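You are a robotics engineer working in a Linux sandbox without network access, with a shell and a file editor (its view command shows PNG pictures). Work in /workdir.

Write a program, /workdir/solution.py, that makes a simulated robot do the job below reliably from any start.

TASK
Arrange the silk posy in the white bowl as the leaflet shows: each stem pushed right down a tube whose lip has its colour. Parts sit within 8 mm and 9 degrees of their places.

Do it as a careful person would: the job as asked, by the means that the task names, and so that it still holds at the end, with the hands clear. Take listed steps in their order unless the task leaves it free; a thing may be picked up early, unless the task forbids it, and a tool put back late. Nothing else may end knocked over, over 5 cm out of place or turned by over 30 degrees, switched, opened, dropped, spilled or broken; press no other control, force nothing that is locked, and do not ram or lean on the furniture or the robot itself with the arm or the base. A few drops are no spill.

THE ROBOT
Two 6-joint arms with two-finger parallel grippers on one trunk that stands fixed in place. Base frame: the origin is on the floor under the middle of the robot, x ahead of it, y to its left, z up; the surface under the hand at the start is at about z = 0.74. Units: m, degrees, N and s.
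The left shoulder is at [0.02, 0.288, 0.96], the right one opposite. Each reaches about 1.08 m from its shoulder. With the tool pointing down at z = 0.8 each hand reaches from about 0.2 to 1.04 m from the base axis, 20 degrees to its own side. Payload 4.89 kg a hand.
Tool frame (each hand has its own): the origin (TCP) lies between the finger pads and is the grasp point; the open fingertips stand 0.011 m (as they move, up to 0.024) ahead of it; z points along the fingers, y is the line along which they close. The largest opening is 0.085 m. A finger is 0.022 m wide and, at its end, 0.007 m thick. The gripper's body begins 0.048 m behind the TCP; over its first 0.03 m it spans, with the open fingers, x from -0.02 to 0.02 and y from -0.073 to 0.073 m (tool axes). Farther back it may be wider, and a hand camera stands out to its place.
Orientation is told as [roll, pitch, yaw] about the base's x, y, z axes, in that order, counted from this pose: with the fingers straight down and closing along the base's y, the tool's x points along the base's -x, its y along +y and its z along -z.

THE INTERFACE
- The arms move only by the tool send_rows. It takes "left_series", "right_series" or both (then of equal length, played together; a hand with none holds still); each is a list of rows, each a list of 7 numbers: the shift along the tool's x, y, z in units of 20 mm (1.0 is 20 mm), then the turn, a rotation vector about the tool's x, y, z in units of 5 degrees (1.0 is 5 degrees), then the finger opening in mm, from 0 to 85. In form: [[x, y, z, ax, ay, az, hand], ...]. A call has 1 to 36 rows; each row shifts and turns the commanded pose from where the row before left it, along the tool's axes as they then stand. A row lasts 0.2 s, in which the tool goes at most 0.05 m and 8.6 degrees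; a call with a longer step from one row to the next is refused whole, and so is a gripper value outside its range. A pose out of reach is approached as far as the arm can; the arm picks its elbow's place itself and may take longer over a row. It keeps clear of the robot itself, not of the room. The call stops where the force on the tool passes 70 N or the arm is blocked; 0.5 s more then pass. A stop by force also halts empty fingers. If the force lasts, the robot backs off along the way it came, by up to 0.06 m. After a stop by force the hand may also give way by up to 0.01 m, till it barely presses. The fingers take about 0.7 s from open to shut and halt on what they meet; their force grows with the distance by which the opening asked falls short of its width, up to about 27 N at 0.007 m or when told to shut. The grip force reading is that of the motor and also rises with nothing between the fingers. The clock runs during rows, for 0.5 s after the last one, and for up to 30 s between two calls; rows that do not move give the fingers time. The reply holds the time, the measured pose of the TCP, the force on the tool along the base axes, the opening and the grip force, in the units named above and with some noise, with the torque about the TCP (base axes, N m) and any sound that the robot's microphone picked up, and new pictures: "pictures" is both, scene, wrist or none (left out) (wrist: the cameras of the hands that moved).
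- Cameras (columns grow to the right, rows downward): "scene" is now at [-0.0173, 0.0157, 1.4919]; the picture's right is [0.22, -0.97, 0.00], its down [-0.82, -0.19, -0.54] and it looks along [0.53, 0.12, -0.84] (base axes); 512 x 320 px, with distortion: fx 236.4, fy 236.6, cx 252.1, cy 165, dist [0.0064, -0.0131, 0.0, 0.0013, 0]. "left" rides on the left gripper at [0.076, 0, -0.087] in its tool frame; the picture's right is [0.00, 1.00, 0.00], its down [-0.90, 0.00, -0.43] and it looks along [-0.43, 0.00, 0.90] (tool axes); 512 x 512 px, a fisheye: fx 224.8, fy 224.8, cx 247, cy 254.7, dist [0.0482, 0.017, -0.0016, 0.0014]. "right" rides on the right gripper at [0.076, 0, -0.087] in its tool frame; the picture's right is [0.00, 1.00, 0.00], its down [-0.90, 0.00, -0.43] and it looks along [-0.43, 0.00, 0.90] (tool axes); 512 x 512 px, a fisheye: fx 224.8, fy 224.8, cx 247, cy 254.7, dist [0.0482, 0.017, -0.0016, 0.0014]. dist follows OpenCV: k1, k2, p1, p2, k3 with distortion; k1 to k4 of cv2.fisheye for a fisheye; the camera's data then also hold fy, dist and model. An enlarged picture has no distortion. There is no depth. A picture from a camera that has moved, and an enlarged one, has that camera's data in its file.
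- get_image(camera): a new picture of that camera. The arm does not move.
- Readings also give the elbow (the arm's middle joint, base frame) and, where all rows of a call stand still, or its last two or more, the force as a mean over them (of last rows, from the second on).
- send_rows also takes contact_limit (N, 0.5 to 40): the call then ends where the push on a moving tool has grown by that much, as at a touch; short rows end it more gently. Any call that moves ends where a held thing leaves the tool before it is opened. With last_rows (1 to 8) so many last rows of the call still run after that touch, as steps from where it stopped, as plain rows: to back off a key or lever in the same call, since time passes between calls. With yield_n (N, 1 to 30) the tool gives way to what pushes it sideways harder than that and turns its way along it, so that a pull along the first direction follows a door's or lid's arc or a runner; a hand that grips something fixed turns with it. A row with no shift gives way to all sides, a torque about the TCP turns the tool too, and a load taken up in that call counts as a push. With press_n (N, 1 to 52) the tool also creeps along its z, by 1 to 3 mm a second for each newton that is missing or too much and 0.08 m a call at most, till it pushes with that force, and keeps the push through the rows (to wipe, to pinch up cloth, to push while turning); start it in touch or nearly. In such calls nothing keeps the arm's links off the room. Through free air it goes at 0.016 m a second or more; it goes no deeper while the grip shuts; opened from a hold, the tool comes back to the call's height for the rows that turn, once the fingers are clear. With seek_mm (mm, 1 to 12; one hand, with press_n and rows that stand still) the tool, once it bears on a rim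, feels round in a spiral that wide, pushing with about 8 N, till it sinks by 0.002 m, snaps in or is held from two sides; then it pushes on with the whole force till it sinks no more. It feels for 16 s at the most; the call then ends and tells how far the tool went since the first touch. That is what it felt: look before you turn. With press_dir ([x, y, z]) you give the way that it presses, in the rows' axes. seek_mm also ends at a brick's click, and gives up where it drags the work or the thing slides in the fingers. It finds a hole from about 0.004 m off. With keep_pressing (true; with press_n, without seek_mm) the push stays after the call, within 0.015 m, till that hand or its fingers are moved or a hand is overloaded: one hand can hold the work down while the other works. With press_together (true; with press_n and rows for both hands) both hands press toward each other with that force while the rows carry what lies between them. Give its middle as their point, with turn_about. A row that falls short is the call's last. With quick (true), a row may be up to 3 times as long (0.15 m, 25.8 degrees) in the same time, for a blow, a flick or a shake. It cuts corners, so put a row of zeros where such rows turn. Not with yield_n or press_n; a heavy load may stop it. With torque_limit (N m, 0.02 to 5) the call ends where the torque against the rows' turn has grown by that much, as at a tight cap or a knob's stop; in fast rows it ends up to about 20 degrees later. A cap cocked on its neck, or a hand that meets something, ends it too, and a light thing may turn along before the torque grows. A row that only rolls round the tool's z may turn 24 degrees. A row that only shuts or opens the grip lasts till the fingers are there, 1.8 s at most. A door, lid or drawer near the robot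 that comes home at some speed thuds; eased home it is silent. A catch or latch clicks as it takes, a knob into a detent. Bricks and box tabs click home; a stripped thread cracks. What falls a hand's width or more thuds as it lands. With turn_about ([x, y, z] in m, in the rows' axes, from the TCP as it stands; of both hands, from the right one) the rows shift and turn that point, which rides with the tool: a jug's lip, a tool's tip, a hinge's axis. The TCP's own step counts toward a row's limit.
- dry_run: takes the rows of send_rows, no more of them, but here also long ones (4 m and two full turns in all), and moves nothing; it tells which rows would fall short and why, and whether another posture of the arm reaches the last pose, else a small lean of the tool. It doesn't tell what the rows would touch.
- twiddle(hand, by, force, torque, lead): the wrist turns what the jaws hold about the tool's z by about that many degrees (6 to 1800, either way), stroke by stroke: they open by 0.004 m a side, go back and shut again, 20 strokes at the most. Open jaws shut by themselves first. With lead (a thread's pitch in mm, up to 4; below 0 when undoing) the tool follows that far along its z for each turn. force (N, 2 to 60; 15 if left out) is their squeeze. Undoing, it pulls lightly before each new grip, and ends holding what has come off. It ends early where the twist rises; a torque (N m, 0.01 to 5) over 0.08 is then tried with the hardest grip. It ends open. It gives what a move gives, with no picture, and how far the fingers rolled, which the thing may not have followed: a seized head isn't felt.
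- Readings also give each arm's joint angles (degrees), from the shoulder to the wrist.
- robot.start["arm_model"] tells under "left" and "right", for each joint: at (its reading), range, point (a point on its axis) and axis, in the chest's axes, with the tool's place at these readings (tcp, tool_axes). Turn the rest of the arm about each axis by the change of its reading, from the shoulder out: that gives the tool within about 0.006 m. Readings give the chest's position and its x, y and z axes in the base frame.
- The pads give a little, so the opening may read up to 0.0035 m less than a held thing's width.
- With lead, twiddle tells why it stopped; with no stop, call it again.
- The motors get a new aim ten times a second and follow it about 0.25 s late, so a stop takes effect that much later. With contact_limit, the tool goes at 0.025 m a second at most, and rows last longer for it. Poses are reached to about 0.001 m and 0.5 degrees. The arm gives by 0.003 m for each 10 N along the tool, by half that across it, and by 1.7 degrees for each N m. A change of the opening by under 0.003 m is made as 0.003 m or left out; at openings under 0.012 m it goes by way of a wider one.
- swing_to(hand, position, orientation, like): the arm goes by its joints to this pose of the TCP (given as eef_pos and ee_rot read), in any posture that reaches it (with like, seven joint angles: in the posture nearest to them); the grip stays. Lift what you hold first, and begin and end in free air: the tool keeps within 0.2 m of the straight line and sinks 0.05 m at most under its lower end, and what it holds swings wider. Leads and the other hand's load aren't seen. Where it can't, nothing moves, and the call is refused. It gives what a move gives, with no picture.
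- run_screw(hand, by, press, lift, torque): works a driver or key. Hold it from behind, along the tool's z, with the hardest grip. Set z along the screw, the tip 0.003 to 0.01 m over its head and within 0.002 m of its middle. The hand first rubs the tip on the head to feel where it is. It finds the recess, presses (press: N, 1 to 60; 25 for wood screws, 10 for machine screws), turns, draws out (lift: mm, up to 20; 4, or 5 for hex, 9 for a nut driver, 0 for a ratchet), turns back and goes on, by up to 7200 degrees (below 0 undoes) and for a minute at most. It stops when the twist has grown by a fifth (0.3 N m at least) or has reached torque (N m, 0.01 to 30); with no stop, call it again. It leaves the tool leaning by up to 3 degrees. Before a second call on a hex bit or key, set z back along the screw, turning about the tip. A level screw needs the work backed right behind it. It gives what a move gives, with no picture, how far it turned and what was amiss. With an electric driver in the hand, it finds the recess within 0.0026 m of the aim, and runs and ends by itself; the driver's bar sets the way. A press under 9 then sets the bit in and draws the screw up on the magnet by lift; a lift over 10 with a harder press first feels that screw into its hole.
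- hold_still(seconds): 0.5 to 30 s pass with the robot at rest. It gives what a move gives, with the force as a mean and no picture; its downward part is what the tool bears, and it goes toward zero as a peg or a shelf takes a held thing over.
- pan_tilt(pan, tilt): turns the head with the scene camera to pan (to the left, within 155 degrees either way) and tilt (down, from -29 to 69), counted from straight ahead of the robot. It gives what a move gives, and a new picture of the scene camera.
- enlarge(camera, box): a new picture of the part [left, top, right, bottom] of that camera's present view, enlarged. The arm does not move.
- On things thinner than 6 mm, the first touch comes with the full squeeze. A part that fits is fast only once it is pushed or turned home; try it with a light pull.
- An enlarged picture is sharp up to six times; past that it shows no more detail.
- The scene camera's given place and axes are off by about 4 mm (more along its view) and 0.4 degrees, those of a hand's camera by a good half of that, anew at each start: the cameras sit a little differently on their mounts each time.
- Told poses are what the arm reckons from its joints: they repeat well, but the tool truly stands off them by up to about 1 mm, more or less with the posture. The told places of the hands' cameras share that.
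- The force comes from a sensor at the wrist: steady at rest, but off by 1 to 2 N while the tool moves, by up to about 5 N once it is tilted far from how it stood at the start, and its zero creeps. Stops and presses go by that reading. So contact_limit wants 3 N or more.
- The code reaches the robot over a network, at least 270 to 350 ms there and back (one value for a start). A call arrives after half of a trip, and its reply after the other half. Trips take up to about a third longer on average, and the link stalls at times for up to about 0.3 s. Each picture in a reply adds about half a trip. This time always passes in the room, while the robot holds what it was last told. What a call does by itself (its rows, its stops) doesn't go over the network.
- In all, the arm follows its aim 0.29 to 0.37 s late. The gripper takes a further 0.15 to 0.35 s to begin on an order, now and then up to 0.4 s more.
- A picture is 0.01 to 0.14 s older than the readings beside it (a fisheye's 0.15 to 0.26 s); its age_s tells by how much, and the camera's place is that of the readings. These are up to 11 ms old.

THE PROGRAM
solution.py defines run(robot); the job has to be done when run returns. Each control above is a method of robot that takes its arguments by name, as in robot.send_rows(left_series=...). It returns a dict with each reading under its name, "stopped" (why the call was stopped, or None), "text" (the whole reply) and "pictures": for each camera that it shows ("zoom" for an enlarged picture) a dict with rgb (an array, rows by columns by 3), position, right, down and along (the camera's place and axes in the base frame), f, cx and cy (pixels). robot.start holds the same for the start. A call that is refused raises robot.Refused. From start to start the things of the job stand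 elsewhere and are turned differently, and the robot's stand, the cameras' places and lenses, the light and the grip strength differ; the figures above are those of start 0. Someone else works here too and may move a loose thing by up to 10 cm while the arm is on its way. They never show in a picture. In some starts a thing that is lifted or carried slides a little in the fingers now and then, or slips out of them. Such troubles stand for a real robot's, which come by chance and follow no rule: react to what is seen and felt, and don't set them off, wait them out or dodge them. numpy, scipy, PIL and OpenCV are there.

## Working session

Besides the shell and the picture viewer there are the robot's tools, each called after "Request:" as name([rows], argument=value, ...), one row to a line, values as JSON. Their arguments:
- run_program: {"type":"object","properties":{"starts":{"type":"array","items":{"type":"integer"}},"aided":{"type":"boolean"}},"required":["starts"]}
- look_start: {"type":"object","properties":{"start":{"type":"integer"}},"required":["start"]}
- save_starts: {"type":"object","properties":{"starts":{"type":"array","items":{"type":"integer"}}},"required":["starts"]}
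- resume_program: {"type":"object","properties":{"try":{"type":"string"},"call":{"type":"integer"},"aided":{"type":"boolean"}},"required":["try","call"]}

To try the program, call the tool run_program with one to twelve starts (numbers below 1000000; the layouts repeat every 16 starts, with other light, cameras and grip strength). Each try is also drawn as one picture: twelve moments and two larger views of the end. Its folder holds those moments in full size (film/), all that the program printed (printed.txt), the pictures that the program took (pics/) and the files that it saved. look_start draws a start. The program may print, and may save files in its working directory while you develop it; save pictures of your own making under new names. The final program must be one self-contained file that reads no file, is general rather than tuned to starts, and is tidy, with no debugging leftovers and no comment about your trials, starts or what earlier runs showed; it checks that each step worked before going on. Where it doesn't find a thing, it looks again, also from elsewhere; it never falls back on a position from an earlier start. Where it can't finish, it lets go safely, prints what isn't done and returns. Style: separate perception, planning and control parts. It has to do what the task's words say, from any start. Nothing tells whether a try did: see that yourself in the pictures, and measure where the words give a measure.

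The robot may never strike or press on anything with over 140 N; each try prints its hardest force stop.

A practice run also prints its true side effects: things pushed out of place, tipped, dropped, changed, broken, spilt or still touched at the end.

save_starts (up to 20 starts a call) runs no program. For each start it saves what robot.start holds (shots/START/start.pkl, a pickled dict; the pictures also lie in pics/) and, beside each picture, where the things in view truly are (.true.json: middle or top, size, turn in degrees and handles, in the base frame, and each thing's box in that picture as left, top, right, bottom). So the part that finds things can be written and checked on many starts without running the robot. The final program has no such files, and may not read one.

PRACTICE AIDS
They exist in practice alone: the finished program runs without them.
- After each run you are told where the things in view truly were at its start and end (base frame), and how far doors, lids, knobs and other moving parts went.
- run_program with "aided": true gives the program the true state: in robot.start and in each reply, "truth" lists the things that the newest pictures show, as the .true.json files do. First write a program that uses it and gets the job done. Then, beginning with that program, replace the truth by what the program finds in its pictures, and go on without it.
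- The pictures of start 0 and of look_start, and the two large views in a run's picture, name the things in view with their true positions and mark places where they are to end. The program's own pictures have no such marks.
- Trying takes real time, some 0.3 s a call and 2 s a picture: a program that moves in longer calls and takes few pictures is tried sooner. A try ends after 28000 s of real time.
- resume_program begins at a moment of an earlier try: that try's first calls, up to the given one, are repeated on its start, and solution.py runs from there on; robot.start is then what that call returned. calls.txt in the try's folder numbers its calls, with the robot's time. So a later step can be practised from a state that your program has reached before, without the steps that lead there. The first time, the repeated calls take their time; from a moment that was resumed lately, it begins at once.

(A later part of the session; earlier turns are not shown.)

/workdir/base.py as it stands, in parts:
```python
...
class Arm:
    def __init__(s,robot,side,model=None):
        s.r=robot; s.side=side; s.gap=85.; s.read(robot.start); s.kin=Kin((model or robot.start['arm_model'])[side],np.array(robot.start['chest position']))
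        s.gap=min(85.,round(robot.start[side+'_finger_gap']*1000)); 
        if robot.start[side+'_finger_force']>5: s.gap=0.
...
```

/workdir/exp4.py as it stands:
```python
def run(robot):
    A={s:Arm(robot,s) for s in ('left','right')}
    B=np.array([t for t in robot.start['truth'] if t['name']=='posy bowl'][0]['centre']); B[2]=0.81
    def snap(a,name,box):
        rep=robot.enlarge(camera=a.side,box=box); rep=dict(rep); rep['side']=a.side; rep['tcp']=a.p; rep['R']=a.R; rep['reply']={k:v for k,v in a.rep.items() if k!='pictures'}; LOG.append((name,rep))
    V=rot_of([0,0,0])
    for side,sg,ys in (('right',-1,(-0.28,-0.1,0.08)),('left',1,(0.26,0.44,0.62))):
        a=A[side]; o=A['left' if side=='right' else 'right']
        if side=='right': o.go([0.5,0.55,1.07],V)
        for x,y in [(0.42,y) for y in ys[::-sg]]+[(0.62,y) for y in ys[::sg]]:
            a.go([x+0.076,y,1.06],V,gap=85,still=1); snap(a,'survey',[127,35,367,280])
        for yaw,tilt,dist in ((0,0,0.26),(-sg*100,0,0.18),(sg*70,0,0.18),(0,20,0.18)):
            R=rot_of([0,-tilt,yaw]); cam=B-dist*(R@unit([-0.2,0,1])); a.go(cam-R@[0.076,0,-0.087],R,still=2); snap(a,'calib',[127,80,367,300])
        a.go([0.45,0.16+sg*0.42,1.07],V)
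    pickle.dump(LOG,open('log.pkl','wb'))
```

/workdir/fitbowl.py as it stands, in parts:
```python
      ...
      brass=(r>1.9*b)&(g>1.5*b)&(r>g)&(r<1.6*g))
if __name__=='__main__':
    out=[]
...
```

```bash
cd /workdir && (cat base.py; echo "def print(*a): pass"; cat exp4.py) > solution.py
```

```text
(no output)
```

Request:
run_program(starts=[8,9,10,11,12,13,14,15], aided=true)

```text
start 8: the program ran to its end; ended at 75 s after 43 calls; force stops 0; side effects: none; picture: runs/007_start8/film.png
truly, at the start (base frame, m): posy bowl middle [0.57, 0.075, 0.779], turned -38.0 degrees; leaf sprig middle [0.623, 0.233, 0.75], turned -142.0 degrees; leaf sprig middle [0.459, -0.343, 0.75], turned -39.0 degrees; leaf sprig middle [0.675, 0.362, 0.75], turned 30.0 degrees; leaf sprig middle [0.377, -0.251, 0.75], turned -58.0 degrees; lavender stem middle [0.441, 0.344, 0.808], turned -90.0 degrees; lavender stem middle [0.442, -0.245, 0.808], turned 0.0 degrees; lavender stem middle [0.513, 0.494, 0.808], turned 90.0 degrees; lavender stem middle [0.512, -0.097, 0.808], turned 180.0 degrees; cream rose middle [0.467, 0.235, 0.752], turned -50.0 degrees; cream rose middle [0.483, -0.274, 0.751], turned 107.0 degrees; cream rose middle [0.366, 0.494, 0.751], turned 162.0 degrees; cream rose middle [0.638, -0.241, 0.752], turned -3.0 degrees; pink rose middle [0.499, 0.532, 0.769], turned 85.0 degrees; pink rose middle [0.377, -0.126, 0.752], turned -158.0 degrees; pink rose middle [0.374, 0.38, 0.752], turned 0.0 degrees
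truly, at the end (base frame, m): posy bowl middle [0.57, 0.075, 0.779], turned -38.0 degrees; leaf sprig middle [0.623, 0.233, 0.75], turned -142.0 degrees; leaf sprig middle [0.459, -0.343, 0.75], turned -39.0 degrees; leaf sprig middle [0.675, 0.362, 0.75], turned 30.0 degrees; leaf sprig middle [0.377, -0.251, 0.75], turned -58.0 degrees; lavender stem middle [0.441, 0.344, 0.808], turned -90.0 degrees; lavender stem middle [0.442, -0.245, 0.808], turned 0.0 degrees; lavender stem middle [0.513, 0.494, 0.808], turned 90.0 degrees; lavender stem middle [0.512, -0.097, 0.808], turned 180.0 degrees; cream rose middle [0.467, 0.235, 0.752], turned -50.0 degrees; cream rose middle [0.483, -0.274, 0.751], turned 107.0 degrees; cream rose middle [0.366, 0.494, 0.751], turned 162.0 degrees; cream rose middle [0.638, -0.241, 0.752], turned -3.0 degrees; pink rose middle [0.499, 0.532, 0.769], turned 85.0 degrees; pink rose middle [0.377, -0.126, 0.752], turned -158.0 degrees; pink rose middle [0.374, 0.38, 0.752], turned 0.0 degrees

start 9: the program ran to its end; ended at 76 s after 43 calls; force stops 0; side effects: none; picture: runs/007_start9/film.png
truly, at the start (base frame, m): posy bowl middle [0.566, 0.154, 0.779], turned -96.0 degrees; leaf sprig middle [0.529, 0.332, 0.751], turned -124.0 degrees; leaf sprig middle [0.624, -0.07, 0.75], turned -57.0 degrees; leaf sprig middle [0.414, 0.642, 0.75], turned 66.0 degrees; leaf sprig middle [0.384, -0.313, 0.75], turned 54.0 degrees; lavender stem middle [0.391, 0.394, 0.808], turned -90.0 degrees; lavender stem middle [0.392, -0.195, 0.808], turned 0.0 degrees; lavender stem middle [0.463, 0.544, 0.808], turned 90.0 degrees; lavender stem middle [0.462, -0.047, 0.808], turned 180.0 degrees; cream rose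 middle [0.368, 0.274, 0.751], turned -169.0 degrees; cream rose middle [0.413, 0.057, 0.752], turned 177.0 degrees; cream rose middle [0.552, 0.487, 0.777], turned 116.0 degrees; cream rose middle [0.58, 0.024, 0.752], turned 93.0 degrees; pink rose middle [0.346, 0.354, 0.75], turned 91.0 degrees; pink rose middle [0.334, -0.024, 0.752], turned -155.0 degrees; pink rose middle [0.391, 0.169, 0.752], turned -106.0 degrees
truly, at the end (base frame, m): posy bowl middle [0.566, 0.154, 0.779], turned -96.0 degrees; leaf sprig middle [0.529, 0.332, 0.751], turned -124.0 degrees; leaf sprig middle [0.624, -0.07, 0.75], turned -57.0 degrees; leaf sprig middle [0.414, 0.642, 0.75], turned 66.0 degrees; leaf sprig middle [0.384, -0.313, 0.75], turned 54.0 degrees; lavender stem middle [0.391, 0.394, 0.808], turned -90.0 degrees; lavender stem middle [0.392, -0.195, 0.808], turned 0.0 degrees; lavender stem middle [0.463, 0.544, 0.808], turned 90.0 degrees; lavender stem middle [0.462, -0.047, 0.808], turned 180.0 degrees; cream rose middle [0.368, 0.274, 0.751], turned -169.0 degrees; cream rose middle [0.413, 0.057, 0.752], turned 177.0 degrees; cream rose middle [0.552, 0.487, 0.777], turned 116.0 degrees; cream rose middle [0.58, 0.024, 0.752], turned 93.0 degrees; pink rose middle [0.346, 0.354, 0.75], turned 91.0 degrees; pink rose middle [0.334, -0.024, 0.752], turned -155.0 degrees; pink rose middle [0.391, 0.169, 0.752], turned -106.0 degrees

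start 10: the program ran to its end; ended at 75 s after 43 calls; force stops 0; side effects: none; picture: runs/007_start10/film.png
truly, at the start (base frame, m): posy bowl middle [0.571, 0.142, 0.779], turned -86.0 degrees; leaf sprig middle [0.669, 0.337, 0.75], turned 9.0 degrees; leaf sprig middle [0.54, -0.025, 0.75], turned -102.0 degrees; leaf sprig middle [0.705, 0.505, 0.75], turned 13.0 degrees; leaf sprig middle [0.427, -0.358, 0.75], turned -162.0 degrees; lavender stem middle [0.441, 0.344, 0.808], turned -90.0 degrees; lavender stem middle [0.442, -0.245, 0.808], turned 0.0 degrees; lavender stem middle [0.513, 0.494, 0.808], turned 90.0 degrees; lavender stem middle [0.512, -0.097, 0.808], turned 180.0 degrees; cream rose middle [0.426, 0.151, 0.751], turned 7.0 degrees; cream rose middle [0.353, -0.023, 0.751], turned 174.0 degrees; cream rose middle [0.378, 0.31, 0.752], turned 26.0 degrees; cream rose middle [0.662, -0.051, 0.752], turned 1.0 degrees; pink rose middle [0.443, 0.591, 0.752], turned 126.0 degrees; pink rose middle [0.454, -0.041, 0.769], turned 98.0 degrees; pink rose middle [0.404, 0.428, 0.752], turned -177.0 degrees
truly, at the end (base frame, m): posy bowl middle [0.571, 0.142, 0.779], turned -86.0 degrees; leaf sprig middle [0.669, 0.337, 0.75], turned 9.0 degrees; leaf sprig middle [0.54, -0.025, 0.75], turned -102.0 degrees; leaf sprig middle [0.705, 0.505, 0.75], turned 13.0 degrees; leaf sprig middle [0.427, -0.358, 0.75], turned -162.0 degrees; lavender stem middle [0.441, 0.344, 0.808], turned -90.0 degrees; lavender stem middle [0.442, -0.245, 0.808], turned 0.0 degrees; lavender stem middle [0.513, 0.494, 0.808], turned 90.0 degrees; lavender stem middle [0.512, -0.097, 0.808], turned 180.0 degrees; cream rose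 middle [0.426, 0.151, 0.751], turned 7.0 degrees; cream rose middle [0.353, -0.023, 0.751], turned 174.0 degrees; cream rose middle [0.378, 0.31, 0.752], turned 26.0 degrees; cream rose middle [0.662, -0.051, 0.752], turned 1.0 degrees; pink rose middle [0.443, 0.591, 0.752], turned 126.0 degrees; pink rose middle [0.454, -0.041, 0.769], turned 98.0 degrees; pink rose middle [0.404, 0.428, 0.752], turned -177.0 degrees

start 11: the program ran to its end; ended at 81 s after 43 calls; force stops 0; side effects: none; picture: runs/007_start11/film.png
truly, at the start (base frame, m): posy bowl middle [0.503, 0.174, 0.779], turned -90.0 degrees; leaf sprig middle [0.619, 0.611, 0.75], turned -15.0 degrees; leaf sprig middle [0.601, 0.059, 0.75], turned -43.0 degrees; leaf sprig middle [0.604, 0.328, 0.75], turned -26.0 degrees; leaf sprig middle [0.391, -0.285, 0.75], turned -98.0 degrees; lavender stem middle [0.391, 0.394, 0.808], turned -90.0 degrees; lavender stem middle [0.392, -0.195, 0.808], turned 0.0 degrees; lavender stem middle [0.463, 0.544, 0.808], turned 90.0 degrees; lavender stem middle [0.462, -0.047, 0.808], turned 180.0 degrees; cream rose middle [0.606, 0.374, 0.751], turned 162.0 degrees; cream rose middle [0.378, 0.1, 0.751], turned 14.0 degrees; cream rose middle [0.339, 0.423, 0.752], turned -14.0 degrees; cream rose middle [0.33, -0.069, 0.752], turned 7.0 degrees; pink rose middle [0.466, 0.309, 0.752], turned 73.0 degrees; pink rose middle [0.488, 0.044, 0.751], turned 88.0 degrees; pink rose middle [0.479, 0.672, 0.751], turned 155.0 degrees
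truly, at the end (base frame, m): posy bowl middle [0.503, 0.174, 0.779], turned -90.0 degrees; leaf sprig middle [0.619, 0.611, 0.75], turned -15.0 degrees; leaf sprig middle [0.601, 0.059, 0.75], turned -43.0 degrees; leaf sprig middle [0.604, 0.328, 0.75], turned -26.0 degrees; leaf sprig middle [0.391, -0.285, 0.75], turned -98.0 degrees; lavender stem middle [0.391, 0.394, 0.808], turned -90.0 degrees; lavender stem middle [0.392, -0.195, 0.808], turned 0.0 degrees; lavender stem middle [0.463, 0.544, 0.808], turned 90.0 degrees; lavender stem middle [0.462, -0.047, 0.808], turned 180.0 degrees; cream rose middle [0.606, 0.374, 0.751], turned 162.0 degrees; cream rose middle [0.378, 0.1, 0.751], turned 14.0 degrees; cream rose middle [0.339, 0.423, 0.752], turned -14.0 degrees; cream rose middle [0.33, -0.069, 0.752], turned 7.0 degrees; pink rose middle [0.466, 0.309, 0.752], turned 73.0 degrees; pink rose middle [0.488, 0.044, 0.751], turned 88.0 degrees; pink rose middle [0.479, 0.672, 0.751], turned 155.0 degrees

start 12: the program ran to its end; ended at 79 s after 43 calls; force stops 0; side effects: none; picture: runs/007_start12/film.png
truly, at the start (base frame, m): posy bowl middle [0.551, 0.076, 0.779], turned -90.0 degrees; leaf sprig middle [0.414, 0.365, 0.754], turned 9.0 degrees; leaf sprig middle [0.38, 0.076, 0.75], turned -135.0 degrees; leaf sprig middle [0.64, 0.384, 0.75], turned -92.0 degrees; leaf sprig middle [0.349, -0.127, 0.75], turned 162.0 degrees; lavender stem middle [0.391, 0.394, 0.808], turned -90.0 degrees; lavender stem middle [0.392, -0.195, 0.808], turned 0.0 degrees; lavender stem middle [0.463, 0.544, 0.808], turned 90.0 degrees; lavender stem middle [0.462, -0.047, 0.808], turned 180.0 degrees; cream rose middle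 [0.572, 0.597, 0.752], turned -180.0 degrees; cream rose middle [0.584, -0.308, 0.752], turned -116.0 degrees; cream rose middle [0.449, 0.26, 0.751], turned -23.0 degrees; cream rose middle [0.595, -0.172, 0.751], turned -169.0 degrees; pink rose middle [0.397, 0.646, 0.752], turned -142.0 degrees; pink rose middle [0.324, -0.28, 0.752], turned -164.0 degrees; pink rose middle [0.377, 0.31, 0.751], turned 40.0 degrees
truly, at the end (base frame, m): posy bowl middle [0.551, 0.076, 0.779], turned -90.0 degrees; leaf sprig middle [0.414, 0.365, 0.754], turned 9.0 degrees; leaf sprig middle [0.38, 0.076, 0.75], turned -135.0 degrees; leaf sprig middle [0.64, 0.384, 0.75], turned -92.0 degrees; leaf sprig middle [0.349, -0.127, 0.75], turned 162.0 degrees; lavender stem middle [0.391, 0.394, 0.808], turned -90.0 degrees; lavender stem middle [0.392, -0.195, 0.808], turned 0.0 degrees; lavender stem middle [0.463, 0.544, 0.808], turned 90.0 degrees; lavender stem middle [0.462, -0.047, 0.808], turned 180.0 degrees; cream rose middle [0.572, 0.597, 0.752], turned -180.0 degrees; cream rose middle [0.584, -0.308, 0.752], turned -116.0 degrees; cream rose middle [0.449, 0.26, 0.751], turned -23.0 degrees; cream rose middle [0.595, -0.172, 0.751], turned -169.0 degrees; pink rose middle [0.397, 0.646, 0.752], turned -142.0 degrees; pink rose middle [0.324, -0.28, 0.752], turned -164.0 degrees; pink rose middle [0.377, 0.31, 0.751], turned 40.0 degrees

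start 13: the program ran to its end; ended at 75 s after 43 calls; force stops 0; side effects: none; picture: runs/007_start13/film.png
truly, at the start (base frame, m): posy bowl middle [0.589, 0.112, 0.779], turned 156.0 degrees; leaf sprig middle [0.418, 0.578, 0.75], turned 50.0 degrees; leaf sprig middle [0.351, 0.036, 0.75], turned 27.0 degrees; leaf sprig middle [0.603, 0.358, 0.75], turned 139.0 degrees; leaf sprig middle [0.626, -0.077, 0.752], turned -42.0 degrees; lavender stem middle [0.391, 0.344, 0.808], turned -90.0 degrees; lavender stem middle [0.364, -0.293, 0.808], turned 2.0 degrees; lavender stem middle [0.463, 0.494, 0.808], turned 90.0 degrees; lavender stem middle [0.429, -0.143, 0.808], turned -178.0 degrees; cream rose middle [0.532, 0.265, 0.759], turned 7.0 degrees; cream rose middle [0.343, -0.096, 0.751], turned 137.0 degrees; cream rose middle [0.534, 0.417, 0.81], turned -26.0 degrees; cream rose middle [0.379, -0.026, 0.751], turned 123.0 degrees; pink rose middle [0.642, 0.33, 0.752], turned 165.0 degrees; pink rose middle [0.619, -0.184, 0.752], turned 54.0 degrees; pink rose middle [0.406, 0.142, 0.752], turned -117.0 degrees
truly, at the end (base frame, m): posy bowl middle [0.589, 0.112, 0.779], turned 156.0 degrees; leaf sprig middle [0.418, 0.578, 0.75], turned 50.0 degrees; leaf sprig middle [0.351, 0.036, 0.75], turned 27.0 degrees; leaf sprig middle [0.603, 0.358, 0.75], turned 139.0 degrees; leaf sprig middle [0.626, -0.077, 0.752], turned -42.0 degrees; lavender stem middle [0.391, 0.344, 0.808], turned -90.0 degrees; lavender stem middle [0.364, -0.293, 0.808], turned 2.0 degrees; lavender stem middle [0.463, 0.494, 0.808], turned 90.0 degrees; lavender stem middle [0.429, -0.143, 0.808], turned -178.0 degrees; cream rose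 middle [0.532, 0.265, 0.759], turned 7.0 degrees; cream rose middle [0.343, -0.096, 0.751], turned 137.0 degrees; cream rose middle [0.534, 0.417, 0.81], turned -26.0 degrees; cream rose middle [0.379, -0.026, 0.751], turned 123.0 degrees; pink rose middle [0.642, 0.33, 0.752], turned 165.0 degrees; pink rose middle [0.619, -0.184, 0.752], turned 54.0 degrees; pink rose middle [0.406, 0.142, 0.752], turned -117.0 degrees

start 14: the program ran to its end; ended at 78 s after 43 calls; force stops 0; side effects: none; picture: runs/007_start14/film.png
truly, at the start (base frame, m): posy bowl middle [0.56, 0.1, 0.779], turned 90.0 degrees; leaf sprig middle [0.332, 0.522, 0.75], turned -165.0 degrees; leaf sprig middle [0.619, -0.171, 0.75], turned 131.0 degrees; leaf sprig middle [0.606, 0.29, 0.75], turned -122.0 degrees; leaf sprig middle [0.509, -0.033, 0.75], turned 120.0 degrees; lavender stem middle [0.391, 0.344, 0.808], turned -90.0 degrees; lavender stem middle [0.413, -0.238, 0.808], turned 0.0 degrees; lavender stem middle [0.463, 0.494, 0.808], turned 90.0 degrees; lavender stem middle [0.484, -0.091, 0.808], turned 180.0 degrees; cream rose middle [0.531, 0.256, 0.752], turned 68.0 degrees; cream rose middle [0.583, -0.065, 0.751], turned -114.0 degrees; cream rose middle [0.398, 0.239, 0.752], turned 35.0 degrees; cream rose middle [0.393, 0.06, 0.751], turned 90.0 degrees; pink rose middle [0.408, 0.56, 0.751], turned -73.0 degrees; pink rose middle [0.44, -0.341, 0.752], turned 67.0 degrees; pink rose middle [0.329, 0.227, 0.752], turned -9.0 degrees
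truly, at the end (base frame, m): posy bowl middle [0.56, 0.1, 0.779], turned 90.0 degrees; leaf sprig middle [0.332, 0.522, 0.75], turned -165.0 degrees; leaf sprig middle [0.619, -0.171, 0.75], turned 131.0 degrees; leaf sprig middle [0.606, 0.29, 0.75], turned -122.0 degrees; leaf sprig middle [0.509, -0.033, 0.75], turned 120.0 degrees; lavender stem middle [0.391, 0.344, 0.808], turned -90.0 degrees; lavender stem middle [0.413, -0.238, 0.808], turned 0.0 degrees; lavender stem middle [0.463, 0.494, 0.808], turned 90.0 degrees; lavender stem middle [0.484, -0.091, 0.808], turned 180.0 degrees; cream rose middle [0.531, 0.256, 0.752], turned 68.0 degrees; cream rose middle [0.583, -0.065, 0.751], turned -114.0 degrees; cream rose middle [0.398, 0.239, 0.752], turned 35.0 degrees; cream rose middle [0.393, 0.06, 0.751], turned 90.0 degrees; pink rose middle [0.408, 0.56, 0.751], turned -73.0 degrees; pink rose middle [0.44, -0.341, 0.752], turned 67.0 degrees; pink rose middle [0.329, 0.227, 0.752], turned -9.0 degrees

start 15: the program ran to its end; ended at 75 s after 43 calls; force stops 0; side effects: none; picture: runs/007_start15/film.png
truly, at the start (base frame, m): posy bowl middle [0.584, 0.216, 0.779], turned 3.0 degrees; leaf sprig middle [0.667, 0.356, 0.75], turned 80.0 degrees; leaf sprig middle [0.325, 0.135, 0.751], turned 73.0 degrees; leaf sprig middle [0.565, 0.676, 0.75], turned -167.0 degrees; leaf sprig middle [0.531, 0.012, 0.75], turned 122.0 degrees; lavender stem middle [0.391, 0.394, 0.808], turned -90.0 degrees; lavender stem middle [0.392, -0.195, 0.808], turned 0.0 degrees; lavender stem middle [0.463, 0.544, 0.808], turned 90.0 degrees; lavender stem middle [0.462, -0.047, 0.808], turned 180.0 degrees; cream rose middle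 [0.326, 0.481, 0.752], turned -8.0 degrees; cream rose middle [0.626, 0.022, 0.751], turned -165.0 degrees; cream rose middle [0.421, 0.315, 0.752], turned -139.0 degrees; cream rose middle [0.335, -0.079, 0.752], turned -156.0 degrees; pink rose middle [0.664, 0.468, 0.752], turned 127.0 degrees; pink rose middle [0.41, 0.098, 0.752], turned 148.0 degrees; pink rose middle [0.634, 0.605, 0.752], turned -167.0 degrees
truly, at the end (base frame, m): posy bowl middle [0.584, 0.216, 0.779], turned 3.0 degrees; leaf sprig middle [0.667, 0.356, 0.75], turned 80.0 degrees; leaf sprig middle [0.325, 0.135, 0.751], turned 73.0 degrees; leaf sprig middle [0.565, 0.676, 0.75], turned -167.0 degrees; leaf sprig middle [0.531, 0.012, 0.75], turned 122.0 degrees; lavender stem middle [0.391, 0.394, 0.808], turned -90.0 degrees; lavender stem middle [0.392, -0.195, 0.808], turned 0.0 degrees; lavender stem middle [0.463, 0.544, 0.808], turned 90.0 degrees; lavender stem middle [0.462, -0.047, 0.808], turned 180.0 degrees; cream rose middle [0.326, 0.481, 0.752], turned -8.0 degrees; cream rose middle [0.626, 0.022, 0.751], turned -165.0 degrees; cream rose middle [0.421, 0.315, 0.752], turned -139.0 degrees; cream rose middle [0.335, -0.079, 0.752], turned -156.0 degrees; pink rose middle [0.664, 0.468, 0.752], turned 127.0 degrees; pink rose middle [0.41, 0.098, 0.752], turned 148.0 degrees; pink rose middle [0.634, 0.605, 0.752], turned -167.0 degrees
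```

```bash
cd /workdir && df -h . | tail -1 && mkdir -p data
for s in 0 1 2 3 4 5 6 7; do mv runs/006_start$s/log.pkl data/survey$s.pkl; done; for s in 8 9 10 11 12 13 14 15; do mv runs/007_start$s/log.pkl data/survey$s.pkl; done
cat > t.py <<'EOF'
from base import *
def ortho(views,z,res=0.0015):
    xs=np.arange(0.22,0.95,res); ys=np.arange(-0.5,0.8,res)
    Y,X=np.meshgrid(ys[::-1],xs[::-1]); P=np.dstack([X,Y,X*0+z]); best=np.full(X.shape,9.); out=np.zeros(X.shape+(3,),np.uint8)
    for d in views:
        c=(P-d['position'])@np.array([d['right'],d['down'],d['along']]).T
        u=c[...,0]/c[...,2]*d['f']+d['cx']; v=c[...,1]/c[...,2]*d['f']+d['cy']
        im=cv2.remap(d['rgb'],u.astype('f4'),v.astype('f4'),cv2.INTER_LINEAR)
        dist=np.hypot(X-d['position'][0],Y-d['position'][1]); ok=(u>0)&(u<511)&(v>0)&(v<511)&(dist<best)
        out[ok]=im[ok]; best[ok]=dist[ok]
    return out[...,::-1]
if __name__=='__main__':
  for g in range(2):
    o=[]
    for s in range(g*8,g*8+8):
        log=pickle.load(open(f'data/survey{s}.pkl','rb')); im=ortho([r['pictures']['zoom'] for n,r in log if n=='survey'],0.755).copy(); cv2.putText(im,str(s),(5,25),0,1,(0,255,255),2); o.append(im[40:])
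    cv2.imwrite(f'v/o{g}.png',np.vstack([np.hstack(o[i:i+2]) for i in range(0,8,2)]))
  print({k:v for k,v in log[0][1]['pictures']['zoom'].items() if k!='rgb'})
EOF
python3 t.py
```

```text
/dev/vda        252G  1.9G   80G   3% /
{'position': array([ 0.4192, -0.2793,  1.1477]), 'right': array([-5.0e-04,  1.0e+00,  1.4e-03]), 'down': array([ 9.024e-01, -2.000e-04,  4.310e-01]), 'along': array([ 0.431 ,  0.0015, -0.9024]), 'f': 314.2, 'cx': 255.8, 'cy': 470.8, 'age_s': 0.243}
```

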